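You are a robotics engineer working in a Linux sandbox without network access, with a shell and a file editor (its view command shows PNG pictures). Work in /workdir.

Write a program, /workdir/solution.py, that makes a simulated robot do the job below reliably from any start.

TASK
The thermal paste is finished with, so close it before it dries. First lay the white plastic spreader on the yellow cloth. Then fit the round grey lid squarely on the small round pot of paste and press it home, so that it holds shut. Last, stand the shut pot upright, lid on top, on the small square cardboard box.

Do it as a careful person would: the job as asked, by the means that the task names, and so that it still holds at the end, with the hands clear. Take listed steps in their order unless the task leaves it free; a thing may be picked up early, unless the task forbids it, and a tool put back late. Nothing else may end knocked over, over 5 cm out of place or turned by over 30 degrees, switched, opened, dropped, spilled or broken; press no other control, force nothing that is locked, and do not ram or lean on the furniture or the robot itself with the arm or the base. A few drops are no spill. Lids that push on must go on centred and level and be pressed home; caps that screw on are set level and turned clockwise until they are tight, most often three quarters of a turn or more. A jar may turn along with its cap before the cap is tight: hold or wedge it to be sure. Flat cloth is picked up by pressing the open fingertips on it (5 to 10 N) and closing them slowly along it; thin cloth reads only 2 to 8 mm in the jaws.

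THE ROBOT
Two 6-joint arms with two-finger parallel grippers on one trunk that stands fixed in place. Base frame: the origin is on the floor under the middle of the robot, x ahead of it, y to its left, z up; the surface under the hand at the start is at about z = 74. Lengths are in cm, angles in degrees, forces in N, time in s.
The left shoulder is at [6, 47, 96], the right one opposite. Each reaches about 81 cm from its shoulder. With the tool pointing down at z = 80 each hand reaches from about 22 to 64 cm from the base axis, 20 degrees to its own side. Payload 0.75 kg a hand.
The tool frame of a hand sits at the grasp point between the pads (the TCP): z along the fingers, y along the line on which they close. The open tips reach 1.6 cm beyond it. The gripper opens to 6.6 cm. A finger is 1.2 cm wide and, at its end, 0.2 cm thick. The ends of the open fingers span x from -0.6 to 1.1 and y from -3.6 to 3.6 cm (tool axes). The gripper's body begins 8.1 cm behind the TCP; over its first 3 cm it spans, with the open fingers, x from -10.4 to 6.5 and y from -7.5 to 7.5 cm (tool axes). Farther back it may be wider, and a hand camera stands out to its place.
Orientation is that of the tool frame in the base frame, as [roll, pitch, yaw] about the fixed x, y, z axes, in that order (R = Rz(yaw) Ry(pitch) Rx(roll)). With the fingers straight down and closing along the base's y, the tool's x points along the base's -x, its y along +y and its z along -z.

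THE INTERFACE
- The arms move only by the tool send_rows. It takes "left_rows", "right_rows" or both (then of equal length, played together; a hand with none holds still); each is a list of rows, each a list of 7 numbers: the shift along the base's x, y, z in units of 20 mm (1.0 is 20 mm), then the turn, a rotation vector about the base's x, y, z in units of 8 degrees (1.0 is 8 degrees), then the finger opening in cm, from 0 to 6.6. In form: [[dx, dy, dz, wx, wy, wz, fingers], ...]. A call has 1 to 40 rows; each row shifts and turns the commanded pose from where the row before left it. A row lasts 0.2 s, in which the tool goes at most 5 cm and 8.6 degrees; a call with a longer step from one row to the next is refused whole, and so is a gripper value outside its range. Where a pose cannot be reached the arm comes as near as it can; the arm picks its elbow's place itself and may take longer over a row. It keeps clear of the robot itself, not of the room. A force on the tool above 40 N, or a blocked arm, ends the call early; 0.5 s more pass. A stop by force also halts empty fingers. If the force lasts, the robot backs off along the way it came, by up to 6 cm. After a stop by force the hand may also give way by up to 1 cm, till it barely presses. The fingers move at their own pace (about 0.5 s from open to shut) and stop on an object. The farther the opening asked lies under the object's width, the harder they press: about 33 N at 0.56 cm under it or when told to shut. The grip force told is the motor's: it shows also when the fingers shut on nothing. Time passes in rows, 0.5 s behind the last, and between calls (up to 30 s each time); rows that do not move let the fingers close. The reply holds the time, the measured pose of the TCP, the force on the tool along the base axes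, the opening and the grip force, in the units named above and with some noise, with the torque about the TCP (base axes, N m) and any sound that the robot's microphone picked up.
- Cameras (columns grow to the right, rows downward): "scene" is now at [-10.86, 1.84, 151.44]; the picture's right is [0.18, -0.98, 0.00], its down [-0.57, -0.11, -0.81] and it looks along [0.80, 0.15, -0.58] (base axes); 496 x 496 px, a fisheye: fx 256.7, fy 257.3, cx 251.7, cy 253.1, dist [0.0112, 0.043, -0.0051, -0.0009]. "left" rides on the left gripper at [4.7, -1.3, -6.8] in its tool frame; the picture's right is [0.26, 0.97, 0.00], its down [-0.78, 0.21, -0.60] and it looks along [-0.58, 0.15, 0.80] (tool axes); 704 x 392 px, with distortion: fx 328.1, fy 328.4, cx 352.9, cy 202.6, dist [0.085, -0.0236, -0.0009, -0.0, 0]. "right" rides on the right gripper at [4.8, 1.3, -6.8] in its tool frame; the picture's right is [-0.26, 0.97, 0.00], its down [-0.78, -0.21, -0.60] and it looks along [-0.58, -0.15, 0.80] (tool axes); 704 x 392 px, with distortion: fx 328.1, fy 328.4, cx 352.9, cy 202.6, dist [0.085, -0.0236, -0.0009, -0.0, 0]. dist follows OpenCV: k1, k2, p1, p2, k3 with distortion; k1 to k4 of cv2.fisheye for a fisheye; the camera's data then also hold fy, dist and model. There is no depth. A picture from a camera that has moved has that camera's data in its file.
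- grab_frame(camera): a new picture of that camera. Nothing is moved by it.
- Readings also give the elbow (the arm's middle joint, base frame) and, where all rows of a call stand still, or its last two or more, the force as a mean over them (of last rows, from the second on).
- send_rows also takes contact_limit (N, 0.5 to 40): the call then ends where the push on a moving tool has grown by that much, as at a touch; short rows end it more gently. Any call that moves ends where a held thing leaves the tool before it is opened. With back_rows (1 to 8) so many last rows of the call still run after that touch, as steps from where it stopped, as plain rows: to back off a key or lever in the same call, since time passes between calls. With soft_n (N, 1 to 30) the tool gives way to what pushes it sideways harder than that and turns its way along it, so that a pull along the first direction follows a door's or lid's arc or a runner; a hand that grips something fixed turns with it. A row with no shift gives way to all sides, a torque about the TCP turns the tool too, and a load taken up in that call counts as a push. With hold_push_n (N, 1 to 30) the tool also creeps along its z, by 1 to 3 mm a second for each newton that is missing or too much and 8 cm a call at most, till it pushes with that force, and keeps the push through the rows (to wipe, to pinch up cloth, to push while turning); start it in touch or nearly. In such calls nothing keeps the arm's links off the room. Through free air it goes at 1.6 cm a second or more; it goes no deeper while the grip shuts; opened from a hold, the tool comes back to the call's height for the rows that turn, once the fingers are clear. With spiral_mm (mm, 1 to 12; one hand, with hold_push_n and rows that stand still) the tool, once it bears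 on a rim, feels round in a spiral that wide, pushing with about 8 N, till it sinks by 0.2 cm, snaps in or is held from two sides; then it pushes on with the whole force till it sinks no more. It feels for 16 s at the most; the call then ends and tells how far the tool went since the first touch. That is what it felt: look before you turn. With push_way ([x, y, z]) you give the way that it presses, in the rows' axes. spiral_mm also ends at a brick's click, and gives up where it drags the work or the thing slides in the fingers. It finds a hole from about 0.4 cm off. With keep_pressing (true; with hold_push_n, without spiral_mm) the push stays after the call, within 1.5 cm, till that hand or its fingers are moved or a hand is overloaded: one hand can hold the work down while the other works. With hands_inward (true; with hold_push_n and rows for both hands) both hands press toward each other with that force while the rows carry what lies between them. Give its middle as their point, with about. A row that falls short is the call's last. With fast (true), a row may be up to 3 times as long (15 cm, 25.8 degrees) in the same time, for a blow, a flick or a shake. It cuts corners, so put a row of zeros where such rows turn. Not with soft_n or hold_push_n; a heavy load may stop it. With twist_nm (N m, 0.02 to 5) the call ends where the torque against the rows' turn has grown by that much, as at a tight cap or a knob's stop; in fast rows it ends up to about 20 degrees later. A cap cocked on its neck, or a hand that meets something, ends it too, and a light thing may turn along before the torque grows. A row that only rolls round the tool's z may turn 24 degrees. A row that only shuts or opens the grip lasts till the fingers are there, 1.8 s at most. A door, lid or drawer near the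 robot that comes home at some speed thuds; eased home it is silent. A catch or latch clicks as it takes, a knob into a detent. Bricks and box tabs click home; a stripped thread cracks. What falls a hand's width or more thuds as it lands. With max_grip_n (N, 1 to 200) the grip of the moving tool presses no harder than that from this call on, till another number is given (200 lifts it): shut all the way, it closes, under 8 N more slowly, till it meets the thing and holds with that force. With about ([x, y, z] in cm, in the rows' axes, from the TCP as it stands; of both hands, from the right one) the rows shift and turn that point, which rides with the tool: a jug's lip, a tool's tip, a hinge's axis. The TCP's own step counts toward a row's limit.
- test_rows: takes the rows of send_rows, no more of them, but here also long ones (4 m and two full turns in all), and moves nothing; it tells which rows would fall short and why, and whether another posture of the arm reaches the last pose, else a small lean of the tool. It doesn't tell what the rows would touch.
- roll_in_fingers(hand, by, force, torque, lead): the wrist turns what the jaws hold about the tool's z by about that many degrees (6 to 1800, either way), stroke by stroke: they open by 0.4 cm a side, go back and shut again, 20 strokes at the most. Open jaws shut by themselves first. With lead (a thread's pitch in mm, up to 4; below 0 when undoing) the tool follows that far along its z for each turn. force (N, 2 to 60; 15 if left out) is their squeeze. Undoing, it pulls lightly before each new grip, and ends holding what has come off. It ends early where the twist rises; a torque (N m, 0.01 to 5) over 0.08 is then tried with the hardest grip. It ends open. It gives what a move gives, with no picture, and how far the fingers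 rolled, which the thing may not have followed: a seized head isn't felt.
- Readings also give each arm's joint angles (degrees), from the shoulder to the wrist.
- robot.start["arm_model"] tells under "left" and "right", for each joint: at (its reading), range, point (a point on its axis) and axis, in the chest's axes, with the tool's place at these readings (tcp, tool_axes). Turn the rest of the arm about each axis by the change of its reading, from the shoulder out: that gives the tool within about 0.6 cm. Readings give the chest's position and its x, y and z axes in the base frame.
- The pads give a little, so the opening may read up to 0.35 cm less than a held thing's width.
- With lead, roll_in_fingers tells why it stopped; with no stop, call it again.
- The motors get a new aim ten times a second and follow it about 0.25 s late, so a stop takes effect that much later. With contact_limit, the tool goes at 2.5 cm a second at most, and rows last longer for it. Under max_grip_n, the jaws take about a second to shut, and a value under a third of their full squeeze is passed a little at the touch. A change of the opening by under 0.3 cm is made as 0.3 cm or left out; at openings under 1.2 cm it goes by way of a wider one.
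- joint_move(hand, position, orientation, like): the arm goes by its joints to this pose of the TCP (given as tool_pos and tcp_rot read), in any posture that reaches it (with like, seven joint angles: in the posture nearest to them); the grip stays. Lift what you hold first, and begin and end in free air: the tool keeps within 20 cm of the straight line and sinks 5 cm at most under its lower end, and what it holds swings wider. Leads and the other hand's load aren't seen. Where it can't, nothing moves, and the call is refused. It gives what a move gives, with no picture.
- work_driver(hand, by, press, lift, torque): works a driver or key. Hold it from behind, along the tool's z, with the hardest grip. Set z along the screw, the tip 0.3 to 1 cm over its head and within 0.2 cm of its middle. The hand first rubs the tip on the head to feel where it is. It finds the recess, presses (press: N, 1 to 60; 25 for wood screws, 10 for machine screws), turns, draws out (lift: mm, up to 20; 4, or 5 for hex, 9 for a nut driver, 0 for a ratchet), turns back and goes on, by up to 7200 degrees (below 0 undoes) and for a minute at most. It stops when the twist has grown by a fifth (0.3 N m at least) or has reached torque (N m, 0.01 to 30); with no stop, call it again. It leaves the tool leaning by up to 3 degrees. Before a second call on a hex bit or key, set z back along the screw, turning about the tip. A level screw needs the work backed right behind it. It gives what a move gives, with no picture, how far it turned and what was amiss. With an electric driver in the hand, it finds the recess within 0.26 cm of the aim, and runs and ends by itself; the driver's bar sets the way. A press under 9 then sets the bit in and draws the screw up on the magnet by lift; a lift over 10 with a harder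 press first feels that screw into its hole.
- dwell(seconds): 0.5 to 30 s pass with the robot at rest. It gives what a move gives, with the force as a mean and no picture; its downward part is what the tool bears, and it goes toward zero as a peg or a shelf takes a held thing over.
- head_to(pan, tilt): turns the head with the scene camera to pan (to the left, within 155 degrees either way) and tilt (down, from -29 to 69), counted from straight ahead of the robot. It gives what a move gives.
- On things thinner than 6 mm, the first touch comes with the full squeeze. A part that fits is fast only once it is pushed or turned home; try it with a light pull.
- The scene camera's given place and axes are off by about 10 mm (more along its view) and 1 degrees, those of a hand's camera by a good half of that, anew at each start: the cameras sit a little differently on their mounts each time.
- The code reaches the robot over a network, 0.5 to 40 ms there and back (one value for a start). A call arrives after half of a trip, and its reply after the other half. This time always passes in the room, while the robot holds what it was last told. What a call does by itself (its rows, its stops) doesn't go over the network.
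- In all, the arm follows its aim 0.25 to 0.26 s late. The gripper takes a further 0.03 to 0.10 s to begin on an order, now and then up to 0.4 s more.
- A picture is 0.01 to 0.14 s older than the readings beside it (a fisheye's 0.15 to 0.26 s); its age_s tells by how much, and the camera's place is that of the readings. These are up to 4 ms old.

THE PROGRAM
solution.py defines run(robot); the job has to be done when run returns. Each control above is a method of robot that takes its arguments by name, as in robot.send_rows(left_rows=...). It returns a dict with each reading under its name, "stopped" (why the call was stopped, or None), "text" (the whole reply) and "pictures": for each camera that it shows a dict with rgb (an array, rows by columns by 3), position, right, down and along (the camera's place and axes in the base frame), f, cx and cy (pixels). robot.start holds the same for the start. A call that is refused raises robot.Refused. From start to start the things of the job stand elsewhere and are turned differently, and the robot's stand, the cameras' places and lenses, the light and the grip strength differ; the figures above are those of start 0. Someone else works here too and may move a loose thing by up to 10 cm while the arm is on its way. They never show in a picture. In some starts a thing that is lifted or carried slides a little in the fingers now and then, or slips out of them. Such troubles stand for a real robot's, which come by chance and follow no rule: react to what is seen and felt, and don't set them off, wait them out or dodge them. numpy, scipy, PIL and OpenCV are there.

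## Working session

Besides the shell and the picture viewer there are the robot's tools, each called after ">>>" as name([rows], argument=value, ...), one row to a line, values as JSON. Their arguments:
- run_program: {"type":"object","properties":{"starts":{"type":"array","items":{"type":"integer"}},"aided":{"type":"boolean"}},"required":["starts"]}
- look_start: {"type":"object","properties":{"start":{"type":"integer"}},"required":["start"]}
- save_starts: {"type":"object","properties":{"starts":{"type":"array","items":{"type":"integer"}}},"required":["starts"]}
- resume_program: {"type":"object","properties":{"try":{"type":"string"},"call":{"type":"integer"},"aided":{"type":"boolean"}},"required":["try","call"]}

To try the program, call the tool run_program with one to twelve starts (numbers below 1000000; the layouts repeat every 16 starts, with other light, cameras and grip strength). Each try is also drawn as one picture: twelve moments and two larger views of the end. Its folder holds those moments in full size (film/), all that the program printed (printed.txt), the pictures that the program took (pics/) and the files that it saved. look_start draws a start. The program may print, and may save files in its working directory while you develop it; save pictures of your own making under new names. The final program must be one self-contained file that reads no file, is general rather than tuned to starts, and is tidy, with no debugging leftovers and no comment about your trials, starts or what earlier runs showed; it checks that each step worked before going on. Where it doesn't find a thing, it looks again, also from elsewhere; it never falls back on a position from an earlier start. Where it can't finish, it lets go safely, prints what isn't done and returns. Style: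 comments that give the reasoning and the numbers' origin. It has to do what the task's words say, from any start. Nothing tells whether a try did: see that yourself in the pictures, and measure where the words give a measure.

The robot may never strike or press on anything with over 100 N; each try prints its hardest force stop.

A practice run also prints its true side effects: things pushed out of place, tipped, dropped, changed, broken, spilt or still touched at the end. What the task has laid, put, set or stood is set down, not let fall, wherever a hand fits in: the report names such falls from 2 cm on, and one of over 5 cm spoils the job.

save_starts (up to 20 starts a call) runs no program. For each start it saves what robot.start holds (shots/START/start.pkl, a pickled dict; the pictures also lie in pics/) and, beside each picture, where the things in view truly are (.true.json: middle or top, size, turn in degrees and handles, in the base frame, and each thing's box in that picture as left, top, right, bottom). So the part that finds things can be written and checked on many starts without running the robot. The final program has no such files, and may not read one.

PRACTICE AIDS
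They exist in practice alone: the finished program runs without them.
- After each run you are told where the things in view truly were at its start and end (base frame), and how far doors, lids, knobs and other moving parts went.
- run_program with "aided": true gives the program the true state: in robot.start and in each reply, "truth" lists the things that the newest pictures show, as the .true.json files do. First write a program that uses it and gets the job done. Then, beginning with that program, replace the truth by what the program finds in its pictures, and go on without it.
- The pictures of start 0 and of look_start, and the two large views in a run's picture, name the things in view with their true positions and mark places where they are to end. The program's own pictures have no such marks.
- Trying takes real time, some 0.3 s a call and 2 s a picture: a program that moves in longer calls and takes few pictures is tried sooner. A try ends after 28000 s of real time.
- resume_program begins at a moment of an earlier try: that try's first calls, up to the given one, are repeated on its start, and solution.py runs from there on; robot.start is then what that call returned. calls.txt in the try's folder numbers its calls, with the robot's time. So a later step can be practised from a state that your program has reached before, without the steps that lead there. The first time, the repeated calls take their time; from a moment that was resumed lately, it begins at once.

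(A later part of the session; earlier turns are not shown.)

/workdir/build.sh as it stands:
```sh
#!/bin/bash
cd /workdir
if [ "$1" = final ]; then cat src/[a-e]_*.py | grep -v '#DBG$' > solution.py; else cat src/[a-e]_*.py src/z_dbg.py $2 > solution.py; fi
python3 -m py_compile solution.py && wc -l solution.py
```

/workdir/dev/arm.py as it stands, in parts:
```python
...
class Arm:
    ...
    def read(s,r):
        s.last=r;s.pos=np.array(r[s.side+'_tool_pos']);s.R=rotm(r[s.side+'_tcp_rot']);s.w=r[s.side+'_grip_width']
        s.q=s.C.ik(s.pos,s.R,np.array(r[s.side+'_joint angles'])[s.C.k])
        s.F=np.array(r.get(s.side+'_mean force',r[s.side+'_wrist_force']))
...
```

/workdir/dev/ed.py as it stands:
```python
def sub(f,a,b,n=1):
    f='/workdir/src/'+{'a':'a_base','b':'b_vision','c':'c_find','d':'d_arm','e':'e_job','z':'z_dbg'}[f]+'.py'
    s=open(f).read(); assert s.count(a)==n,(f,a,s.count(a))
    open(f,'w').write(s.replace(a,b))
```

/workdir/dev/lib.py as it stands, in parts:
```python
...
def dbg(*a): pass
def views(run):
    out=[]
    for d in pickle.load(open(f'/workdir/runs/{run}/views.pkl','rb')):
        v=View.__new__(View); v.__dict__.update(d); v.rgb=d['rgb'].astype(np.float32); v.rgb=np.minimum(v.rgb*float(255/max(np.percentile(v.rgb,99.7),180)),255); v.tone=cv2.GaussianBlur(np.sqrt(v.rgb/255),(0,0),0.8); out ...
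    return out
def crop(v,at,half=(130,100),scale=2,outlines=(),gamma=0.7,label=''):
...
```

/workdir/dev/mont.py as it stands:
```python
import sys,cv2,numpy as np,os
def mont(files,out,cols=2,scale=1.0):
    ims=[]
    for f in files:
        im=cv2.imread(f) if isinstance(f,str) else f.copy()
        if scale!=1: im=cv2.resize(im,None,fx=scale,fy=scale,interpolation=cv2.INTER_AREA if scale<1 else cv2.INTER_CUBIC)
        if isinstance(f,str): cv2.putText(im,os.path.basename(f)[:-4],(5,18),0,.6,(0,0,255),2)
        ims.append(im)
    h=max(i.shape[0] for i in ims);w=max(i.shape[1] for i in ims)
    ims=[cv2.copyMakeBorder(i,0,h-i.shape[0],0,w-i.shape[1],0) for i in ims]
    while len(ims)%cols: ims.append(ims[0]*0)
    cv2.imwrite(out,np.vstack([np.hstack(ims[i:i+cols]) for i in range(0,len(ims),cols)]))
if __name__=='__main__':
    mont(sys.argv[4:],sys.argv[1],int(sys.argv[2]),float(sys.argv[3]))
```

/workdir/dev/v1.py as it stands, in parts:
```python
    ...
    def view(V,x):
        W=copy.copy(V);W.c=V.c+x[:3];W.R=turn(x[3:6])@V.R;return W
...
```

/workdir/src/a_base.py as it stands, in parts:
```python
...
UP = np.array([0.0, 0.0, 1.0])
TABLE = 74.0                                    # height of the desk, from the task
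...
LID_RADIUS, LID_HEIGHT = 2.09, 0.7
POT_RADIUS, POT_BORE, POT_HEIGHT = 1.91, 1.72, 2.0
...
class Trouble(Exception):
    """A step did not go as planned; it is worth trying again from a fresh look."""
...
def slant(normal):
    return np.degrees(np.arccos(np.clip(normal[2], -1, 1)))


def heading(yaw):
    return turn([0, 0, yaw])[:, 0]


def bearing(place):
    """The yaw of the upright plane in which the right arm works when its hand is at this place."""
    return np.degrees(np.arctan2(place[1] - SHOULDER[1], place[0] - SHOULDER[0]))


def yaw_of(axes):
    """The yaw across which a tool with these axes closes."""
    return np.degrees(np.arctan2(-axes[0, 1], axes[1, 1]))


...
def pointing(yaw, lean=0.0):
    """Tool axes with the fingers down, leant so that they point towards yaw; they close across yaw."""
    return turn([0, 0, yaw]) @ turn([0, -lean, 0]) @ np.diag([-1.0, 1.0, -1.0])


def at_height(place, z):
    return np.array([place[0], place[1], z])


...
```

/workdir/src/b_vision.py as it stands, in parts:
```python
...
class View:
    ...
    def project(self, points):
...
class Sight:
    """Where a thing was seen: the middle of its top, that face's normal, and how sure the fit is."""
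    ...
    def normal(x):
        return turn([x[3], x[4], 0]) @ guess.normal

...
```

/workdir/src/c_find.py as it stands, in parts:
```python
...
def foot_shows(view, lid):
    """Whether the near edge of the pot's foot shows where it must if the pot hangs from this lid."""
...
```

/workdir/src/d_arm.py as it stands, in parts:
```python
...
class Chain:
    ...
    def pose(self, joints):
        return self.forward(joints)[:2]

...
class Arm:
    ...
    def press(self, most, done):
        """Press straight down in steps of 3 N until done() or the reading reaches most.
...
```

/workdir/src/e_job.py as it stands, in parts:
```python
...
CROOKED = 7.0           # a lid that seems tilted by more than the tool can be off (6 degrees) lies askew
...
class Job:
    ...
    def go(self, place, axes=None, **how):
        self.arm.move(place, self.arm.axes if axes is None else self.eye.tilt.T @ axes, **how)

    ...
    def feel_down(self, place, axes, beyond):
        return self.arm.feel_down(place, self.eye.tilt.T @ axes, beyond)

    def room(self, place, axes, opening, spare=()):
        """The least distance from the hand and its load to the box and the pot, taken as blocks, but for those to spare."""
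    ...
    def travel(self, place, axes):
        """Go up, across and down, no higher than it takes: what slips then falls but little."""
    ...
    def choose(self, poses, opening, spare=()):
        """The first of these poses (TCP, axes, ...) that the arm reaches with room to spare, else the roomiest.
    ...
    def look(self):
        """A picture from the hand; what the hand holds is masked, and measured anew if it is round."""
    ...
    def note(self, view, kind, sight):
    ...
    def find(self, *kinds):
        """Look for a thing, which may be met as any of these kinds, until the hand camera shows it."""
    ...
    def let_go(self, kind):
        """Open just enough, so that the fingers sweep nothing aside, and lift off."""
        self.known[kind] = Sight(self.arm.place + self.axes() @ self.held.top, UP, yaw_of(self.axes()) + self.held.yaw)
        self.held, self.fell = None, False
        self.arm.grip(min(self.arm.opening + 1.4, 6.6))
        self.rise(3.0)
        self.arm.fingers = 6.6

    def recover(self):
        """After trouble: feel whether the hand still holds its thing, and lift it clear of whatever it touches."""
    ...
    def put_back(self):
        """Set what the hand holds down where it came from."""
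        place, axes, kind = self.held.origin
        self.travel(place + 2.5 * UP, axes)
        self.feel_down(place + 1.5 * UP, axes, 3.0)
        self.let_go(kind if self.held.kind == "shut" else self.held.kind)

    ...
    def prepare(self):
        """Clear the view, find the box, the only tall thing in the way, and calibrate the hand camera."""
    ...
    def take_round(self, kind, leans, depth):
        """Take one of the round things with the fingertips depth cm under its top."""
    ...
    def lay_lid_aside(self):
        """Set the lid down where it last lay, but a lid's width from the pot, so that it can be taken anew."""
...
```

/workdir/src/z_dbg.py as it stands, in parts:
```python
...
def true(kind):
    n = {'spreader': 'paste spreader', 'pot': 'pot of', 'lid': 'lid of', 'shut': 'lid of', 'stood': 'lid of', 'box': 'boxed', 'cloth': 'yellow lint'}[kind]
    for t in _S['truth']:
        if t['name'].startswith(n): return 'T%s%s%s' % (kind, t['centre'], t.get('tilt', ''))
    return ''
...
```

```bash
cd /workdir && grep -n "" runs/036_start113/dbg.txt | sed -n 40,100p | cut -c1-200
```

```text
40:   72   saw pot [ 38.69 -13.24  76.09] yaw 0 slant 0.0 s 0.96 tilt [-1.57  0.18  0.01] Tpot[38.5, -13.6, 74.9]0
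41:   74   pic 10
42:   74   saw lid [ 41.21 -23.44  74.94] yaw 0 slant 0.0 s 0.86 tilt [-0.57  0.29  0.01] Tlid[41.0, -24.0, 74.3]0
43:   74 choose [ 40.92 -23.63  75.88] [  4.42 -14.56  33.59] (15,) room 1.50
44:   77   pic 11
45:   77   saw lid [ 41.3  -23.88  74.99] yaw 0 slant 0.0 s 1.00 tilt [-1.32  0.44  0.01] Tlid[41.0, -24.0, 74.3]0
46:   78   pic 12
47:   78   saw lid [ 41.4  -23.95  75.  ] yaw 0 slant 0.0 s 0.98 tilt [-1.29  0.53  0.01] Tlid[41.0, -24.0, 74.3]0
48:   80    feel [0.34 0.58 0.74] z 76.68 6.40
49:   81    feel [0.36 0.57 0.61] z 76.55 6.80
50:   82    feel [0.34 0.6  0.33] z 76.27 6.60
51:   83    feel [0.39 0.57 0.19] z 76.13 6.60
52:   84    feel [0.39 0.61 0.05] z 75.99 11.10
53:   85    feel [0.41 0.62 0.05] z 75.99 13.60
54:   86    feel [0.42 0.63 0.04] z 75.98 19.40
55:   89  gripped lid 3.98 [ 41.67 -23.16  76.11] Tlid[40.8, -23.6, 74.4]1
56:   90 == seat_lid
57:   90   pic 13
58:   90   held lid [1.07 0.01 0.81] [-14.22  -0.28] s 0.71 65 w 3.98 Tlid[40.8, -23.6, 76.4]1
59:   96   pic 14
60:   96   held lid [1.02 0.   0.81] [-16.34  -0.46] s 0.90 70 w 3.98 Tlid[39.1, -13.0, 78.9]12
61:   96   pot below [ 38.24 -13.55  76.09] s 0.12 2 lid off [ 0.9  -0.12  2.19] tilt [ 0.3  12.15  0.  ] Tpot[38.5, -13.6, 74.9]0 Tlid[39.1, -13.0, 78.9]12
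62:  100 STOP stopped in row 8 (right hand): the held thing left the tool; the commanded pose is now the measured one
63:  100 HEARD heard: thud
64:  100 SHORT [] [32.68 -5.6  84.39] [32.69 -5.39 84.24]
65:  100 TROUBLE the arm was stopped
66:  107 == tend_pot
67:  109   pic 15
68:  109   saw pot [ 38.52 -13.14  76.03] yaw 0 slant 0.0 s 0.95 tilt [-1.36  0.15  0.01] Tpot[38.5, -13.6, 74.9]0
69:  111   pic 16
70:  111   saw pot [ 38.71 -13.25  76.08] yaw 0 slant 0.0 s 0.97 tilt [-1.47 -0.06  0.01] Tpot[38.5, -13.6, 74.9]0
71:  112   pic 17
72:  112   no ('lid',) at [32.67 -5.61 74.7 ] 
73:  117   pic 18
74:  117   no ('lid',) at [32.67 -5.61 74.7 ] 
75:  124   pic 19
76:  129   pic 20
77:  129   no ('lid',) at [ 69.33 -41.83  74.7 ] 
78:  133   pic 21
79:  133   no ('lid',) at [ 42.67 -14.17  74.7 ] 
80:  139   pic 22
81:  139   no ('lid',) at [35.  2. 74.] 
82:  142   pic 23
83:  142   no ('lid',) at [ 35. -14.  74.] 
84:  150   pic 24
85:  150   no ('lid',) at [20. -5. 74.] 
86:  153   pic 25
87:  153   no ('lid',) at [ 20. -17.  74.] 
88:  161   pic 26
89:  161   no ('lid',) at [50. -5. 74.] 
90:  165   pic 27
91:  165   no ('lid',) at [ 35. -30.  74.] 
92:  167   pic 28
93:  167   no ('lid',) at [ 52. -22.  74.] 
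94:  174   pic 29
95:  174   no ('lid',) at [ 20. -29.  74.] 
96:  184   pic 30
97:  184   no ('lid',) at [ 52. -38.  74.] 
98:  184 TROUBLE the lid was not found
99:  189 == tend_pot
100:  192   pic 31
```

```bash
cd /workdir && for d in runs/0[2-3]*_start*; do awk -v d=$(basename $d) '/== /{s=$3} /MOVED/{ if (!seen[$3]++) print d, s, $0}' $d/dbg.txt 2>/dev/null | cut -c1-190; done | tail -50; echo; grep -h "  held lid" runs/03[0-6]_*/dbg.txt | sed 's/.*held lid \[ *\([^ ]*\) .*/\1/' | sort -n | awk '{a[NR]=$1} END{print NR, a[1], a[int(NR*.02)], a[int(NR*.1)], a[int(NR*.5)], a[int(NR*.9)], a[int(NR*.98)], a[NR]}'
```

```text
020_start36 tend_pot    72 MOVED pot of thermal paste [35.9, -20.5, 74.9] [41.5, -16.3, 74.9] 0 tcp [ 34.65 -20.83  81.04]
020_start41 stand_pot   168 MOVED pot of thermal paste [69.7, -31.0, 84.9] [69.7, -31.1, 83.9] 0 tcp [ 69.94 -31.07  85.97]
020_start41 stand_pot   168 MOVED lid of the paste pot [69.5, -31.1, 85.8] [69.7, -31.1, 84.8] 0 tcp [ 69.94 -31.07  85.97]
021_start44 stand_pot   143 MOVED pot of thermal paste [33.2, -27.7, 78.4] [34.4, -27.7, 74.9] 0 tcp [ 33.62 -28.08  79.44]
021_start44 stand_pot   143 MOVED lid of the paste pot [33.2, -27.7, 79.3] [34.4, -27.7, 75.8] 0 tcp [ 33.62 -28.08  79.44]
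021_start45 stand_pot   147 MOVED pot of thermal paste [59.4, -29.8, 87.6] [60.2, -30.2, 83.9] 0 tcp [ 59.44 -29.78  88.82]
021_start45 stand_pot   147 MOVED lid of the paste pot [59.4, -29.8, 88.5] [60.2, -30.2, 84.8] 0 tcp [ 59.44 -29.78  88.82]
021_start46 lay_spreader    57 MOVED paste spreader [28.7, 1.2, 77.5] [28.8, 1.3, 74.4] 0 tcp [28.86  2.21 79.51]
021_start48 seat_lid    94 MOVED lid of the paste pot [35.7, -30.4, 78.5] [35.6, -30.0, 74.3] 0 tcp [ 36.27 -29.58  80.01]
021_start50 stand_pot   138 MOVED pot of thermal paste [42.6, -22.8, 86.2] [44.6, -25.0, 74.9] 0 tcp [ 42.88 -22.25  88.06]
021_start50 stand_pot   138 MOVED lid of the paste pot [42.5, -22.8, 87.1] [44.6, -25.0, 75.8] 0 tcp [ 42.88 -22.25  88.06]
021_start51 seat_lid    87 MOVED lid of the paste pot [45.7, -27.6, 78.9] [48.6, -30.9, 74.3] 180 tcp [ 45.7  -27.19  80.42]
021_start52 lay_spreader    53 MOVED paste spreader [28.7, -3.8, 77.7] [28.5, -3.7, 74.4] 1 tcp [29.24 -2.86 79.09]
021_start53 seat_lid    92 MOVED lid of the paste pot [33.7, -20.2, 79.1] [34.6, -19.0, 75.5] 34 tcp [ 33.89 -19.28  80.63]
022_start78 take_spreader    36 MOVED paste spreader [26.8, -11.5, 74.2] [17.0, -11.9, 74.2] 0 tcp [ 26.39 -10.01  77.83]
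026_start78 take_spreader   152 MOVED boxed cooler [56.4, -28.3, 78.5] [58.1, -26.8, 78.5] 0 tcp [ 67.41 -42.76  76.9 ]
026_start78 take_spreader   152 MOVED dusting brush [61.0, -51.7, 74.6] [67.2, -52.0, 74.6] 1 tcp [ 67.41 -42.76  76.9 ]
033_start4 tend_pot    77 MOVED pot of thermal paste [35.9, -20.5, 74.9] [37.9, -14.0, 74.9] 0 tcp [ 36.36 -19.89  80.25]
034_start32 take_spreader    83 MOVED pot of thermal paste [33.4, -22.6, 74.9] [39.8, -20.9, 74.9] 0 tcp [ 30.61 -15.73  80.62]
036_start113 tend_pot   348 MOVED thumbscrew [59.5, -66.5, 75.1] [62.5, -66.5, 75.1] 180 tcp [ 44.01 -37.8   96.23]
036_start118 seat_lid    91 MOVED lid of the paste pot [41.4, -28.8, 79.6] [39.9, -16.2, 74.3] 180 tcp [ 33.19 -15.85  80.96]
036_start121 take_spreader    35 MOVED paste spreader [45.8, -14.2, 74.2] [37.1, -15.6, 74.2] 0 tcp [ 45.39 -16.9   80.99]

114 -0.56 -0.56 -0.35 -0.12 0.3 0.49 1.07
```

```bash
cd /workdir && cat > /tmp/e1.py <<'EOF'
import sys; sys.path.insert(0,'/workdir/dev')
from ed import sub
# A
sub('e', """        # A lid takes up to 25 N, and friction adds up to 9 N to the reading; at 40 N the robot would stop.
        self.arm.press(35, snapped)
""", """        # A lid takes up to 25 N, and friction adds up to 9 N to the reading. The robot's own stop at 40 N,
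        # which the jolt of the snap may set off, ends the pressing just as well.
        with suppress(Trouble):
            self.arm.press(35, snapped)
""")
sub('d', "if done() or self.force[2] > most:", "if done() or np.linalg.norm(self.force) > most:")
# B
sub('e', """            self.feel_down(place, axes, 0.6)
        else:
""", """            # The fingers centre the lid only along the line on which they close, so a miss across it is mended first.
            for _ in range(2):
                self.feel_down(place, axes, 0.6)
                if abs((self.arm.place - place) @ heading(yaw_of(axes))) < 0.4:
                    break
                dbg('AGAIN', self.arm.place - place)  #DBG
                self.go(place + 1.1 * UP, axes)
            else:
                self.feel_down(place, axes, 0.6)
        else:
""")
EOF
python3 /tmp/e1.py; cat dev/lib.py; grep -n "held lid\|pot below" runs/036_start11[4-6]/dbg.txt | cut -c1-160 | head -24
```

```text
import pickle,sys,numpy as np,cv2,glob
sys.path.insert(0,'/workdir/dev')
from mont import mont
src=''.join(open(f).read() for f in sorted(glob.glob('/workdir/src/[a-e]_*.py')))
exec(src)
np.set_printoptions(precision=2,suppress=True,linewidth=200)
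def dbg(*a): pass
def views(run):
    out=[]
    for d in pickle.load(open(f'/workdir/runs/{run}/views.pkl','rb')):
        v=View.__new__(View); v.__dict__.update(d); v.rgb=d['rgb'].astype(np.float32); v.rgb=np.minimum(v.rgb*float(255/max(np.percentile(v.rgb,99.7),180)),255); v.tone=cv2.GaussianBlur(np.sqrt(v.rgb/255),(0,0),0.8); out.append(v)
    return out
def crop(v,at,half=(130,100),scale=2,outlines=(),gamma=0.7,label=''):
    im=cv2.resize((255*(v.rgb[...,::-1]/255)**gamma).astype(np.uint8),None,fx=scale,fy=scale,interpolation=cv2.INTER_CUBIC)
    for o,c in outlines:
        for p in v.project(o[:,:3]): cv2.circle(im,tuple(((p+.5)*scale-.5).round().astype(int)),1,c,-1)
    im=cv2.copyMakeBorder(im,600,600,600,600,0)
    x,y=(np.array(at)*scale+600).astype(int)
    im=im[y-half[1]*scale:y+half[1]*scale,x-half[0]*scale:x+half[0]*scale].copy()
    cv2.putText(im,str(label),(5,18),0,.6,(0,0,255),2)
    return im
runs/036_start114/dbg.txt:56:   83   held lid [ 0.17 -0.    0.99] [-14.95   0.03] s 0.92 78 w 4.12 Tlid[40.9, -33.8, 76.2]0
runs/036_start114/dbg.txt:58:   87   held lid [ 0.15 -0.    1.03] [-14.83   0.14] s 0.99 77 w 4.12 Tlid[39.3, -21.1, 78.9]10
runs/036_start114/dbg.txt:59:   87   pot below [ 38.55 -20.8   76.19] s 0.96 56 lid off [ 0.26 -0.29  2.17] tilt [-0.53  9.83  0.  ] Tpot[38.6, -21.4, 74.9]0 Tl
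runs/036_start114/dbg.txt:61:   88   held lid [ 0.15 -0.01  1.04] [-14.63   0.2 ] s 0.96 78 w 4.12 Tlid[38.6, -21.1, 77.6]10
runs/036_start114/dbg.txt:62:   88   pot below [ 38.61 -20.87  76.18] s 0.76 62 lid off [-0.29  0.13  0.96] tilt [-0.02  9.93  0.  ] Tpot[38.6, -21.4, 74.9]0 Tl
runs/036_start114/dbg.txt:69:   93   held lid [ 0.15 -0.    1.03] [-14.77   0.03] s 0.87 77 w 4.12 Tlid[38.9, -21.1, 77.0]9
runs/036_start114/dbg.txt:70:   93   pot below [ 38.64 -20.88  76.18] s 0.80 66 lid off [-0.07  0.03  0.31] tilt [0.34 9.53 0.  ] Tpot[38.6, -21.4, 74.9]0 Tlid[
runs/036_start114/dbg.txt:75:   96   held lid [ 0.2  -0.    1.02] [-15.11   0.14] s 0.94 78 w 4.10 Tlid[38.7, -21.2, 76.2]10
runs/036_start114/dbg.txt:76:   96   pot below [ 38.66 -20.88  76.22] s 0.83 24 lid off [-0.26  0.05 -0.47] tilt [ 0.22 10.38  0.  ] Tpot[38.6, -21.4, 74.9]0 Tl
runs/036_start114/dbg.txt:79:   97   held lid [ 0.21 -0.    1.01] [-15.26   0.22] s 0.92 78 w 4.10 Tlid[38.1, -21.6, 76.2]12
runs/036_start114/dbg.txt:80:   97   pot below [ 38.14 -21.08  76.24] s 1.00 19 lid off [-0.47 -0.03 -0.56] tilt [ 0.29 12.54  0.  ] Tpot[38.1, -21.6, 74.9]0 Tl
runs/036_start114/dbg.txt:113:  138   held lid [-0.16 -0.01 -0.22] [-9.63 -1.87] s 0.89 65 w 3.92 Tlid[38.0, -21.7, 79.3]0
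runs/036_start115/dbg.txt:56:   87   held lid [ 0.28 -0.    0.92] [-15.32   0.32] s 0.89 80 w 4.17 Tlid[45.9, -33.8, 76.2]0
runs/036_start115/dbg.txt:58:   90   held lid [ 0.27 -0.01  0.95] [-15.11   0.17] s 0.96 79 w 4.17 Tlid[45.2, -25.2, 78.9]10
runs/036_start115/dbg.txt:59:   90   pot below [ 45.07 -24.89  76.17] s 0.85 60 lid off [-0.05  0.09  2.24] tilt [-0.   10.18  0.  ] Tpot[44.9, -25.5, 74.9]0 Tl
runs/036_start115/dbg.txt:61:   91   held lid [ 0.27 -0.    0.95] [-15.13   0.15] s 0.92 79 w 4.17 Tlid[45.4, -25.1, 77.8]10
runs/036_start115/dbg.txt:62:   91   pot below [ 45.1  -24.93  76.18] s 0.85 60 lid off [0.12 0.01 1.19] tilt [0.13 9.93 0.  ] Tpot[44.9, -25.5, 74.9]0 Tlid[45.
runs/036_start115/dbg.txt:66:   93   held lid [0.28 0.   0.93] [-15.47   0.4 ] s 0.87 79 w 4.17 Tlid[45.3, -25.3, 77.0]10
runs/036_start115/dbg.txt:67:   93   pot below [ 45.14 -24.92  76.09] s 0.83 58 lid off [-0.12  0.03  0.45] tilt [-0.11 10.87  0.  ] Tpot[44.9, -25.5, 74.9]0 Tl
runs/036_start115/dbg.txt:72:   96   held lid [ 0.28 -0.    0.94] [-15.22   0.32] s 0.87 79 w 4.17 Tlid[45.5, -25.1, 76.1]10
runs/036_start115/dbg.txt:73:   96   pot below [ 45.14 -24.93  76.13] s 0.78 60 lid off [ 0.13  0.03 -0.41] tilt [-0.01 10.06  0.  ] Tpot[44.9, -25.5, 74.9]0 Tl
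runs/036_start115/dbg.txt:76:   97   held lid [0.33 0.   0.93] [-7.73  1.  ] s 0.88 77 w 4.20 Tlid[44.6, -25.6, 76.1]5
runs/036_start115/dbg.txt:77:   97   pot below [ 44.9  -25.    76.13] s 1.00 13 lid off [-0.62 -0.   -0.51] tilt [-0.72  4.99  0.  ] Tpot[44.7, -25.6, 74.9]0 Tl
runs/036_start115/dbg.txt:109:  137   held lid [-0.03 -0.01 -0.31] [-14.64  -0.69] s 0.94 66 w 3.99 Tlid[44.5, -25.5, 79.5]1
```

```bash
cd /workdir && cat > /tmp/e2.py <<'EOF'
import sys; sys.path.insert(0,'/workdir/dev')
from ed import sub
sub('e', """            # The fingers centre the lid only along the line on which they close, so a miss across it is mended first.
            for _ in range(2):
                self.feel_down(place, axes, 0.6)
                if abs((self.arm.place - place) @ heading(yaw_of(axes))) < 0.4:
                    break
                dbg('AGAIN', self.arm.place - place)  #DBG
                self.go(place + 1.1 * UP, axes)
            else:
                self.feel_down(place, axes, 0.6)
""", """            self.feel_down(place, axes, 0.6)
            # The fingers centre the lid only along the line on which they close, so a miss across it is mended.
            if abs((self.arm.place - place) @ heading(yaw_of(axes))) > 0.4:
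                dbg('AGAIN', self.arm.place - place)  #DBG
                self.go(place + 1.1 * UP, axes)
                self.feel_down(place, axes, 0.6)
""")
sub('e', """        self.look()
        pot = self.known.get("pot") or self.find("pot")
""", """        self.look()
        pot = self.known["pot"]
""")
sub('e', """            if not 0 < np.degrees(-self.held.normal[0]) < 32 or abs(self.held.normal[1]) > 0.15 or abs(self.held.top[0]) > 1.2:
                self.lay_lid_aside()
""", """            askew = not 0 < np.degrees(-self.held.normal[0]) < 32 or abs(self.held.normal[1]) > 0.15
            if askew or abs(self.held.top[0]) > 0.8 + 0.1 * self.regrips:
                self.regrips += 1
                self.lay_lid_aside()
""")
sub('e', """            if not pot:
                self.find("pot")
                raise Trouble("the pot was not under the lid")
""", """            if not pot:
                # The search goes high, and a lid that slipped from there might roll off the desk.
                self.lay_lid_aside()
                raise Trouble("the pot was not under the lid")
""")
sub('e', """        if left:
            self.note(view, "pot", left)
        if left or not (self.snapped or slant(pot.normal) < CROOKED and foot_shows(view, view.held)):
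            raise Trouble("the lid came off the pot")
""", """        if left or not (self.snapped or slant(pot.normal) < CROOKED and foot_shows(view, view.held)):
            self.known["pot"] = left or Sight(at_height(pot.top, TABLE + POT_HEIGHT), UP)
            raise Trouble("the lid came off the pot")
""")
EOF
python3 /tmp/e2.py; sed -n 1,60p runs/036_start118/calls.txt | head -0; grep -n "" runs/036_start118/dbg.txt | sed -n 52,90p | cut -c1-150; grep -n "97\.\|98\.\|99\.\|10[0-3]\." runs/036_start118/calls.txt | head -12 | cut -c1-150
```

```text
52:   83    feel [-0.2  -0.04 -0.01] z 75.93 18.30
53:   86  gripped lid 4.09 [ 40.79 -28.96  75.94] Tlid[40.9, -28.8, 74.4]0
54:   87 == seat_lid
55:   87   pic 14
56:   87   held lid [-0.23 -0.    1.06] [-14.38   0.02] s 0.96 78 w 4.09 Tlid[41.3, -28.8, 76.6]1
57:   91 MOVED lid of the paste pot [41.4, -28.8, 79.6] [39.9, -16.2, 74.3] 180 tcp [ 33.19 -15.85  80.96]
58:   91 SLID lid of the paste pot [0.23 0.06 1.53] [-3.62 -5.3   6.95] [39.9, -16.2, 74.3] 180 w 0.00
59:   91 STOP stopped in row 6 (right hand): the held thing left the tool; the commanded pose is now the measured one
60:   91 SHORT [] [ 33.19 -15.85  80.96] [ 33.38 -15.57  80.41]
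61:   91 TROUBLE the arm was stopped
62:   97 == tend_pot
63:   99   pic 15
64:   99   saw pot [ 32.93 -15.92  76.12] yaw 0 slant 0.0 s 0.99 tilt [-0.86  0.1   0.01] Tpot[32.9, -16.3, 74.9]0
65:  100   pic 16
66:  100   saw pot [ 32.98 -15.87  76.18] yaw 0 slant 0.0 s 0.96 tilt [-1.2   0.    0.01] Tpot[32.9, -16.3, 74.9]0
67:  102   pic 17
68:  102   no ('lid',) at [ 33.19 -15.85  74.7 ] Tlid[39.9, -16.2, 74.3]180
69:  106   pic 18
70:  106   saw lid [ 39.71 -16.67  75.  ] yaw 0 slant 0.0 s 0.96 tilt [-1.55  0.32  0.01] Tlid[39.9, -16.2, 74.3]180
71:  106 choose [ 39.37 -16.74  75.95] [  1.57 -14.95  11.91] (15,) room 1.50
72:  110   pic 19
73:  110   saw lid [ 40.18 -15.98  74.99] yaw 0 slant 0.0 s 1.00 tilt [-1.79 -0.73 -0.  ] Tlid[39.9, -16.2, 74.3]180
74:  114   pic 20
75:  114   saw lid [ 40.17 -15.94  75.  ] yaw 0 slant 0.0 s 0.97 tilt [-1.71 -0.85 -0.  ] Tlid[39.9, -16.2, 74.3]180
76:  116    feel [0.04 0.06 0.58] z 76.52 5.20
77:  117    feel [0.07 0.09 0.38] z 76.32 6.00
78:  118    feel [0.07 0.11 0.2 ] z 76.14 5.70
79:  118    feel [ 0.12  0.11 -0.  ] z 75.94 6.80
80:  119    feel [ 0.15  0.13 -0.  ] z 75.94 9.60
81:  120    feel [0.18 0.16 0.02] z 75.96 11.50
82:  123  gripped lid 4.19 [ 40.28 -15.87  76.13] Tlid[39.9, -16.1, 74.4]180
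83:  124 == seat_lid
84:  124   pic 21
85:  124   held lid [ 0.46 -0.01  1.04] [-15.46  -0.56] s 0.99 80 w 4.19 Tlid[40.1, -15.8, 76.4]180
86:  129   pic 22
87:  129   held lid [ 0.46 -0.    1.04] [-15.6   -0.46] s 0.96 80 w 4.19 Tlid[33.3, -16.2, 78.8]170
88:  129   pot below [ 32.98 -15.81  76.12] s 0.89 18 lid off [-0.17 -0.19  2.22] tilt [-0.94 10.31  0.  ] Tpot[32.9, -16.3, 74.9]0 Tlid[33.3, -16.2, 
89:  131   pic 23
90:  131   held lid [ 0.46 -0.    1.03] [-15.43  -0.33] s 0.96 81 w 4.19 Tlid[33.0, -15.8, 77.4]170
79:79 97.4 s send_rows
80:80 98.7 s send_rows
81:81 98.7 s grab_frame
82:82 100.4 s send_rows
83:83 100.4 s grab_frame
84:84 101.9 s send_rows
85:85 101.9 s grab_frame
263:263 298.4 s send_rows
```

```bash
cd /workdir && cat > /tmp/e3.py <<'EOF'
import sys; sys.path.insert(0,'/workdir/dev')
from ed import sub
sub('e', """    def lay_lid_aside(self):
""", """    def turn_lid_over(self):
        \"\"\"Right a lid that has fallen on its back.

        The hand can swing it by only 70 degrees before its body comes near the desk. So the lid is stood on its edge
        and drawn backwards: the edge stays behind, and the lid pivots in the fingers until it falls the right way up.
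        \"\"\"
        middle = at_height(self.known["lid"].top, TABLE + LID_RADIUS)
        self.take_round("lid", (-25,), 0.6)
        ways = [pointing(bearing(middle) + hand * yaw, 45) for yaw in range(0, 151, 30) for hand in (1, -1)]
        poses = [(middle + 1.5 * heading(yaw_of(axes)) - axes @ self.held.top, axes) for axes in ways]
        # It is drawn 3 cm, and the wrist behind the gripper's body has to clear the box too.
        place, axes = self.choose([pose for pose in poses if self.room(pose[0] - 7 * pose[1][:, 2] - 3 * UP, pose[1], 4.2) > 0], 4.2)
        self.travel(place + 1.5 * UP, axes)
        dbg('swung', true('lid'))  #DBG
        self.feel_down(place, axes, 1.0)
        dbg('on edge', true('lid'))  #DBG
        self.go(self.arm.place - 3 * heading(yaw_of(axes)) - UP, stride=0.4, feeling=True)
        dbg('drawn', self.arm.force, true('lid'))  #DBG
        self.let_go("lid")
        dbg('turned', true('lid'))  #DBG

    def lay_lid_aside(self):
""")
EOF
python3 /tmp/e3.py
cat > dev/f1.py <<'EOF'
def _run(robot):
    job = Job(robot); job.prepare(); job.find('pot')
    for k in range(2):
        try:
            job.find('lid'); dbg('LABEL', len(_S['views']), true('lid'))
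            job.turn_lid_over()
        except (Trouble, robot.Refused) as t:
            dbg('TROUBLE', t); job.recover()
            if job.held: job.put_back()
    job.find('lid'); dbg('LABEL', len(_S['views']), true('lid'))
EOF
./build.sh dev dev/f1.py
```

```text
1533 solution.py
```

>>> run_program(starts=[0,1,2,3], aided=true)

```text
start 0: the program ran to its end; ended at 110 s after 86 calls; force stops 0; side effects: none; picture: runs/037_start0/film.png
truly, at the start (base frame, cm): paste spreader middle [24.3, -14.5, 74.2], turned 116.0 degrees; yellow lint-free cloth middle [30.5, -1.3, 74.1], its own corners [[22.3, -9.6, 74.1], [37.7, -9.5, 74.1], [38.2, 6.0, 74.1], [22.8, 5.9, 74.1]], 100% lying open; pot of thermal paste middle [33.4, -22.6, 74.9], turned 155.0 degrees; boxed cooler middle [52.4, -38.4, 78.5], turned 178.0 degrees; lid of the paste pot middle [36.0, -34.0, 74.3], turned 0.0 degrees; yellow-tagged hard disk middle [48.8, 2.5, 75.3], turned 90.0 degrees; network card middle [47.2, -54.9, 75.1], turned 0.0 degrees; white-tagged hard disk middle [48.8, 14.5, 75.3], turned 90.0 degrees; bottle of cleaning alcohol trigger middle [60.9, 23.0, 92.0], turned to -0.0 degrees (shut 0.0, open 20.0); usb stick middle [56.0, -18.0, 74.4], turned 0.0 degrees; dusting brush middle [61.0, -56.7, 74.6], turned 90.0 degrees
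truly, at the end (base frame, cm): paste spreader middle [24.3, -14.5, 74.2], turned 116.0 degrees; yellow lint-free cloth middle [30.5, -1.3, 74.1], its own corners [[22.3, -9.6, 74.1], [37.7, -9.5, 74.1], [38.2, 6.0, 74.1], [22.8, 5.9, 74.1]], 100% lying open; pot of thermal paste middle [33.4, -22.6, 74.9], turned 155.0 degrees; boxed cooler middle [52.4, -38.4, 78.5], turned 178.0 degrees; lid of the paste pot middle [36.9, -38.6, 74.3], turned 20.0 degrees; network card middle [47.2, -54.9, 75.1], turned 0.0 degrees; usb stick middle [56.0, -18.0, 74.4], turned 0.0 degrees; dusting brush middle [61.0, -56.7, 74.6], turned 90.0 degrees; case screw middle [44.0, 46.9, 74.8], turned 0.0 degrees; case screw middle [44.0, 49.2, 74.8], turned 51.0 degrees; eight gigabyte memory module middle [45.0, -70.0, 74.4], turned 0.0 degrees; case screw middle [46.0, 47.1, 74.8], turned 17.0 degrees; screw dish middle [46.0, 48.0, 74.9], turned 0.0 degrees; case screw middle [46.0, 49.0, 74.8], turned 68.0 degrees; case screw middle [48.0, 46.9, 74.8], turned 34.0 degrees; case screw middle [48.0, 49.2, 74.8], turned 85.0 degrees
truly, parts that move: bottle of cleaning alcohol trigger turns from 0 (shut) to 20 (open) degrees: -0 at the start, -0 to -0 on the way, -0 at the end

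start 1: the program ran to its end; ended at 118 s after 94 calls; force stops 0; side effects: none; picture: runs/037_start1/film.png
truly, at the start (base frame, cm): paste spreader middle [35.1, -2.5, 74.2], turned 14.0 degrees; yellow lint-free cloth middle [35.5, 8.7, 74.1], its own corners [[27.3, 0.4, 74.1], [42.7, 0.5, 74.1], [43.2, 16.0, 74.1], [27.8, 15.9, 74.1]], 100% lying open; pot of thermal paste middle [38.5, -13.6, 74.9], turned -173.0 degrees; boxed cooler middle [64.1, -23.0, 78.5], turned 166.0 degrees; lid of the paste pot middle [41.0, -24.0, 74.3], turned 0.0 degrees; yellow-tagged hard disk middle [53.8, 12.5, 75.3], turned 90.0 degrees; white-tagged hard disk middle [53.8, 24.5, 75.3], turned 90.0 degrees; bottle of cleaning alcohol trigger middle [65.9, 33.0, 92.0], turned to -0.0 degrees (shut 0.0, open 20.0); usb stick middle [61.0, -8.0, 74.4], turned 0.0 degrees; network card middle [52.2, -44.9, 75.1], turned 0.0 degrees
truly, at the end (base frame, cm): paste spreader middle [35.1, -2.5, 74.2], turned 14.0 degrees; yellow lint-free cloth middle [35.5, 8.7, 74.1], its own corners [[27.3, 0.4, 74.1], [42.7, 0.5, 74.1], [43.2, 16.0, 74.1], [27.8, 15.9, 74.1]], 100% lying open; pot of thermal paste middle [38.5, -13.6, 74.9], turned -173.0 degrees; boxed cooler middle [64.1, -23.0, 78.5], turned 166.0 degrees; lid of the paste pot middle [39.3, -27.2, 74.3], turned 65.0 degrees; network card middle [52.2, -44.9, 75.1], turned 0.0 degrees; usb stick middle [61.0, -8.0, 74.4], turned 0.0 degrees; dusting brush middle [66.0, -46.7, 74.6], turned 90.0 degrees; eight gigabyte memory module middle [50.0, -60.0, 74.4], turned 0.0 degrees; bottle of cleaning alcohol trigger middle [65.9, 33.0, 92.0], turned to -0.0 degrees (shut 0.0, open 20.0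); white-tagged hard disk middle [53.8, 24.5, 75.3], turned 90.0 degrees; green antistatic mat top [61.0, -48.0, 74.2], turned 0.0 degrees; screw dish middle [51.0, 58.0, 74.9], turned 0.0 degrees; yellow-tagged hard disk middle [53.8, 12.5, 75.3], turned 90.0 degrees
truly, parts that move: bottle of cleaning alcohol trigger turns from 0 (shut) to 20 (open) degrees: -0 at the start, -0 to -0 on the way, -0 at the end; monitor power button slides from 0 (shut) to 2 (open) mm: -0 at the start, -0 to -0 on the way, -0 at the end

start 2: the program ran to its end; ended at 111 s after 91 calls; force stops 0; side effects: none; picture: runs/037_start2/film.png
truly, at the start (base frame, cm): paste spreader middle [31.2, -16.4, 74.2], turned -125.0 degrees; yellow lint-free cloth middle [35.5, -1.3, 74.1], its own corners [[27.3, -9.6, 74.1], [42.7, -9.5, 74.1], [43.2, 6.0, 74.1], [27.8, 5.9, 74.1]], 100% lying open; pot of thermal paste middle [38.6, -21.4, 74.9], turned 105.0 degrees; boxed cooler middle [63.8, -28.4, 78.5], turned 153.0 degrees; lid of the paste pot middle [41.0, -34.0, 74.3], turned 0.0 degrees; yellow-tagged hard disk middle [53.8, 2.5, 75.3], turned 90.0 degrees; white-tagged hard disk middle [53.8, 14.5, 75.3], turned 90.0 degrees; usb stick middle [61.0, -18.0, 74.4], turned 0.0 degrees; network card middle [52.2, -54.9, 75.1], turned 0.0 degrees; bottle of cleaning alcohol middle [69.0, 23.0, 85.2], turned 0.0 degrees; dusting brush middle [66.0, -56.7, 74.6], turned 90.0 degrees
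truly, at the end (base frame, cm): paste spreader middle [31.2, -16.4, 74.2], turned -125.0 degrees; yellow lint-free cloth middle [35.5, -1.3, 74.1], its own corners [[27.3, -9.6, 74.1], [42.7, -9.5, 74.1], [43.2, 6.0, 74.1], [27.8, 5.9, 74.1]], 100% lying open; pot of thermal paste middle [38.6, -21.4, 74.9], turned 105.0 degrees; boxed cooler middle [64.3, -28.2, 78.5], turned 153.0 degrees; lid of the paste pot middle [38.6, -36.9, 74.3], turned -105.0 degrees; network card middle [52.2, -54.9, 75.1], turned 0.0 degrees; usb stick middle [61.0, -18.0, 74.4], turned 0.0 degrees; dusting brush middle [66.0, -56.7, 74.6], turned 90.0 degrees; eight gigabyte memory module middle [50.0, -70.0, 74.4], turned 0.0 degrees; case screw middle [49.0, 46.9, 74.8], turned 0.0 degrees; case screw middle [49.0, 49.2, 74.8], turned 51.0 degrees; case screw middle [51.0, 47.1, 74.8], turned 17.0 degrees; screw dish middle [51.0, 48.0, 74.9], turned 0.0 degrees; case screw middle [51.0, 49.0, 74.8], turned 68.0 degrees; bottle of cleaning alcohol trigger middle [65.9, 23.0, 92.0], turned to -0.0 degrees (shut 0.0, open 20.0)
truly, parts that move: bottle of cleaning alcohol trigger turns from 0 (shut) to 20 (open) degrees: -0 at the start, -0 to -0 on the way, -0 at the end

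start 3: the program ran to its end; ended at 131 s after 84 calls; force stops 0; side effects: none; picture: runs/037_start3/film.png
truly, at the start (base frame, cm): paste spreader middle [34.7, -21.6, 74.2], turned 116.0 degrees; yellow lint-free cloth middle [40.5, -1.3, 74.1], its own corners [[32.3, -9.6, 74.1], [47.7, -9.5, 74.1], [48.2, 6.0, 74.1], [32.8, 5.9, 74.1]], 100% lying open; pot of thermal paste middle [44.9, -25.5, 74.9], turned 103.0 degrees; boxed cooler middle [57.6, -31.4, 78.5], turned 64.0 degrees; lid of the paste pot middle [46.0, -34.0, 74.3], turned 0.0 degrees; network card middle [57.2, -54.9, 75.1], turned 0.0 degrees; yellow-tagged hard disk middle [58.8, 2.5, 75.3], turned 90.0 degrees; usb stick middle [66.0, -18.0, 74.4], turned 0.0 degrees; white-tagged hard disk middle [58.8, 14.5, 75.3], turned 90.0 degrees
truly, at the end (base frame, cm): paste spreader middle [34.7, -21.6, 74.2], turned 116.0 degrees; yellow lint-free cloth middle [40.5, -1.3, 74.1], its own corners [[32.3, -9.6, 74.1], [47.7, -9.5, 74.1], [48.2, 6.0, 74.1], [32.8, 5.9, 74.1]], 100% lying open; pot of thermal paste middle [44.9, -25.5, 74.9], turned 103.0 degrees; boxed cooler middle [63.9, -31.5, 78.5], turned 63.0 degrees; lid of the paste pot middle [44.9, -33.2, 74.3], turned -45.0 degrees; usb stick middle [66.0, -18.0, 74.4], turned 0.0 degrees; network card middle [57.2, -54.9, 75.1], turned 0.0 degrees; yellow-tagged hard disk middle [58.8, 2.5, 75.3], turned 90.0 degrees; dusting brush middle [71.0, -56.7, 74.6], turned 90.0 degrees; case screw middle [56.0, 47.1, 74.8], turned 17.0 degrees; screw dish middle [56.0, 48.0, 74.9], turned 0.0 degrees
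truly, parts that move: bottle of cleaning alcohol trigger turns from 0 (shut) to 20 (open) degrees: -0 at the start, -0 to -0 on the way, -0 at the end
```

```bash
cd /workdir && for d in runs/037_*; do echo "## $d"; grep -h "TROUBLE\|swung\|on edge\|drawn\|turned\|choose\|MOVED\|STOP\|SHORT\|LABEL\|gripped\|AGAIN" $d/dbg.txt | tail -n +2 | cut -c1-150; done
```

```text
## runs/037_start0
   31 LABEL 5 Tlid[36.0, -34.0, 74.3]0
   31 choose [ 36.68 -33.33  75.71] [-18.13  20.42  81.76] (-25,) room 1.50
   45  gripped lid 4.18 [ 36.33 -33.06  75.68] Tlid[35.9, -34.0, 74.4]0
   46 choose [ 36.71 -33.12  76.85] [ 32.54 -36.66  78.55] () room 1.50
   51 swung Tlid[37.1, -32.4, 77.7]71
   59 on edge Tlid[38.1, -32.4, 76.1]63
   62 drawn [ 1.43  1.84 13.96] Tlid[37.6, -35.2, 75.9]129
   65 MOVED lid of the paste pot [37.6, -35.2, 75.9] [37.4, -35.8, 74.3] 180 tcp [ 35.88 -35.98  78.74]
   65 turned Tlid[37.4, -35.8, 74.3]180
   74 LABEL 9 Tlid[37.4, -35.8, 74.3]180
   74 choose [ 37.22 -35.33  76.13] [-23.84  16.84 107.55] (-25,) room 1.50
   87  gripped lid 4.10 [ 37.37 -34.64  75.71] Tlid[37.2, -35.8, 74.4]180
   88 choose [ 37.45 -35.59  77.  ] [ 31.12 -37.39  75.13] () room 1.50
   93 swung Tlid[37.9, -35.2, 77.6]109
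  100 on edge Tlid[38.1, -35.1, 76.1]109
  102 drawn [-9.22  4.9  21.38] Tlid[37.1, -37.6, 76.0]59
  104 MOVED lid of the paste pot [37.1, -37.6, 76.0] [36.9, -38.6, 74.3] 0 tcp [ 35.95 -38.44  75.85]
  106 turned Tlid[36.9, -38.6, 74.3]0
  110 LABEL 12 Tlid[36.9, -38.6, 74.3]0
## runs/037_start1
   33 LABEL 5 Tlid[41.0, -24.0, 74.3]0
   33 choose [ 41.36 -23.37  75.62] [-13.82  22.38  62.33] (-25,) room 1.50
   46  gripped lid 4.14 [ 40.94 -23.05  75.45] Tlid[40.9, -24.0, 74.4]0
   47 choose [ 41.06 -23.2   77.  ] [ 36.48 -34.39  88.07] () room 1.50
   52 swung Tlid[40.1, -21.7, 77.3]72
   58 on edge Tlid[40.2, -21.5, 76.1]69
   60 drawn [ 0.6   2.77 12.06] Tlid[40.2, -24.2, 75.9]128
   62 MOVED lid of the paste pot [40.2, -24.2, 75.9] [40.1, -24.6, 74.3] 180 tcp [ 40.48 -26.17  76.3 ]
   64 turned Tlid[40.1, -24.6, 74.3]180
   72 LABEL 9 Tlid[40.1, -24.6, 74.3]180
   72 choose [ 40.64 -24.3   76.49] [-13.7   22.43  61.81] (-25,) room 1.50
   75 choose [ 39.65 -23.79  75.21] [-26.97  14.34 121.67] (-25,) room 1.50
   96  gripped lid 4.14 [ 38.93 -23.91  75.44] Tlid[39.9, -24.6, 74.4]180
   97 choose [ 40.34 -23.97  76.87] [ 36.28 -34.52  87.58] () room 1.50
  102 swung Tlid[39.5, -22.9, 76.9]109
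  108 on edge Tlid[39.8, -22.5, 76.1]112
  110 drawn [ 0.04  5.27 17.05] Tlid[39.4, -24.9, 76.1]74
  112 MOVED lid of the paste pot [39.4, -24.9, 76.1] [39.7, -26.9, 74.3] 0 tcp [ 39.5  -27.06  76.13]
  114 turned Tlid[39.3, -27.2, 74.3]0
  118 LABEL 13 Tlid[39.3, -27.2, 74.3]0
## runs/037_start2
   32 LABEL 5 Tlid[41.0, -34.0, 74.3]0
   32 choose [ 41.14 -33.38  75.72] [-17.53  20.73  79.08] (-25,) room 1.50
   46  gripped lid 4.13 [ 40.73 -32.9   75.24] Tlid[41.2, -34.0, 74.4]0
   47 choose [ 41.17 -33.2   76.85] [ 31.48 -37.21  75.99] () room 1.50
   52 swung Tlid[40.2, -31.5, 77.0]73
   61 on edge Tlid[40.8, -30.8, 76.0]58
   64 drawn [ 2.11  8.75 16.93] Tlid[40.2, -33.1, 76.1]76
   66 MOVED lid of the paste pot [40.2, -33.1, 76.1] [40.4, -36.3, 74.3] 180 tcp [ 40.31 -35.67  75.87]
   67 turned Tlid[40.4, -36.3, 74.3]180
   76 LABEL 9 Tlid[40.4, -36.3, 74.3]180
   76 choose [ 41.01 -36.08  76.6 ] [-3.78 24.81 17.04] (-25,) room 1.50
   89  gripped lid 4.20 [ 40.95 -35.71  75.31] Tlid[40.5, -36.3, 74.4]180
   90 choose [ 40.61 -35.64  76.59] [ 30.26 -37.83  73.05] () room 1.50
   96 swung Tlid[40.5, -33.8, 77.4]104
  102 on edge Tlid[39.9, -33.7, 76.1]108
  104 drawn [-0.55  0.51 11.89] Tlid[39.0, -36.6, 75.9]52
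  106 MOVED lid of the paste pot [39.0, -36.6, 75.9] [38.6, -36.9, 74.3] 0 tcp [ 39.15 -38.46  76.1 ]
  108 turned Tlid[38.6, -36.9, 74.3]0
  111 LABEL 12 Tlid[38.6, -36.9, 74.3]0
## runs/037_start3
   30 MOVED boxed cooler [57.6, -31.4, 78.5] [63.9, -31.5, 78.5] 0 tcp [ 43.51 -26.57  86.72]
   31 LABEL 5 Tlid[46.0, -34.0, 74.3]0
   31 choose [ 45.83 -33.49  75.68] [-30.01  11.49 135.36] (-25,) room 1.50
   53  gripped lid 4.19 [ 45.24 -32.55  75.67] Tlid[46.3, -33.7, 74.4]0
   54 choose [ 46.71 -34.27  76.99] [-16.45 -42.93 -39.7 ] () room 0.83
   65 swung Tlid[48.3, -34.9, 77.7]67
   74 on edge Tlid[48.8, -35.6, 76.2]63
   77 drawn [ 3.17 -3.09 13.51] Tlid[47.3, -34.3, 76.2]90
   79 MOVED lid of the paste pot [47.3, -34.3, 76.2] [44.9, -33.2, 74.3] 180 tcp [ 45.11 -32.77  76.1 ]
   80 turned Tlid[44.9, -33.2, 74.3]180
  113 LABEL 14 Tlid[44.9, -33.2, 74.3]180
  113 choose [ 45.45 -25.06  74.94] [-38.69   0.43 174.52] (-25,) room 0.62
  120 TROUBLE the lid is not where it was
  131 LABEL 16 Tlid[44.9, -33.2, 74.3]180
```

```bash
cd /workdir && grep -n "pic\|saw\|  no " runs/037_start3/dbg.txt | sed -n 14,40p | cut -c1-130; cat > dev/f2.py <<'EOF'
exec(open('/workdir/dev/lib.py').read())
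import re
def labelled(run):
    vs=views(run); out=[]; k=None
    for l in open(f'/workdir/runs/{run}/dbg.txt'):
        m=re.search(r'pic (\d+)',l)
        if m: k=int(m.group(1))
        m=re.search(r'(saw lid|no \(.lid.,\)).*Tlid\[([^\]]*)\](\d+)',l)
        if m: out.append((k,vs[k],np.array(eval(m.group(2))),int(m.group(3)),m.group(1)[0]=='s'))
    return out
if __name__=='__main__':
    ims=[]
    for run in sorted(glob.glob('/workdir/runs/037_*')):
        for k,v,c,t,s in labelled(run.split('/')[-1]):
            if t==180:
                ims.append(crop(v,v.project(c+[0,0,.4]),half=(90,75),scale=2,label=f'{run[-1]}:{k} {s} d{np.linalg.norm(c-v.place):.0f}'))
    n=5; ims+= [ims[0]*0]*(-len(ims)%n)
    cv2.imwrite('/tmp/m.png',np.vstack([np.hstack(ims[i:i+n]) for i in range(0,len(ims),n)]))
EOF
python3 dev/f2.py
```

```text
40:   84   pic 7
41:   84   no ('lid',) at [ 46.45 -33.81  76.07] Tlid[44.9, -33.2, 74.3]180
42:   90   pic 8
43:   90   no ('lid',) at [ 46.45 -33.81  76.07] Tlid[44.9, -33.2, 74.3]180
44:   93   pic 9
45:   98   pic 10
46:   98   no ('lid',) at [ 46.   -33.33  74.7 ] Tlid[44.9, -33.2, 74.3]180
47:  104   pic 11
48:  104   no ('lid',) at [ 47.17 -26.    74.7 ] Tlid[44.9, -33.2, 74.3]180
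49:  109   pic 12
50:  109   no ('lid',) at [ 52. -38.  74.] Tlid[44.9, -33.2, 74.3]180
51:  113   pic 13
52:  113   saw lid [ 46.01 -25.07  74.09] yaw 0 slant 0.0 s 0.86 tilt [-2.08  2.31 -0.  ] Tlid[44.9, -33.2, 74.3]180
55:  120   pic 14
58:  131   pic 15
59:  131   saw lid [ 44.86 -32.66  74.85] yaw 0 slant 0.0 s 0.97 tilt [-1.54  2.02  0.  ] Tlid[44.9, -33.2, 74.3]180
```

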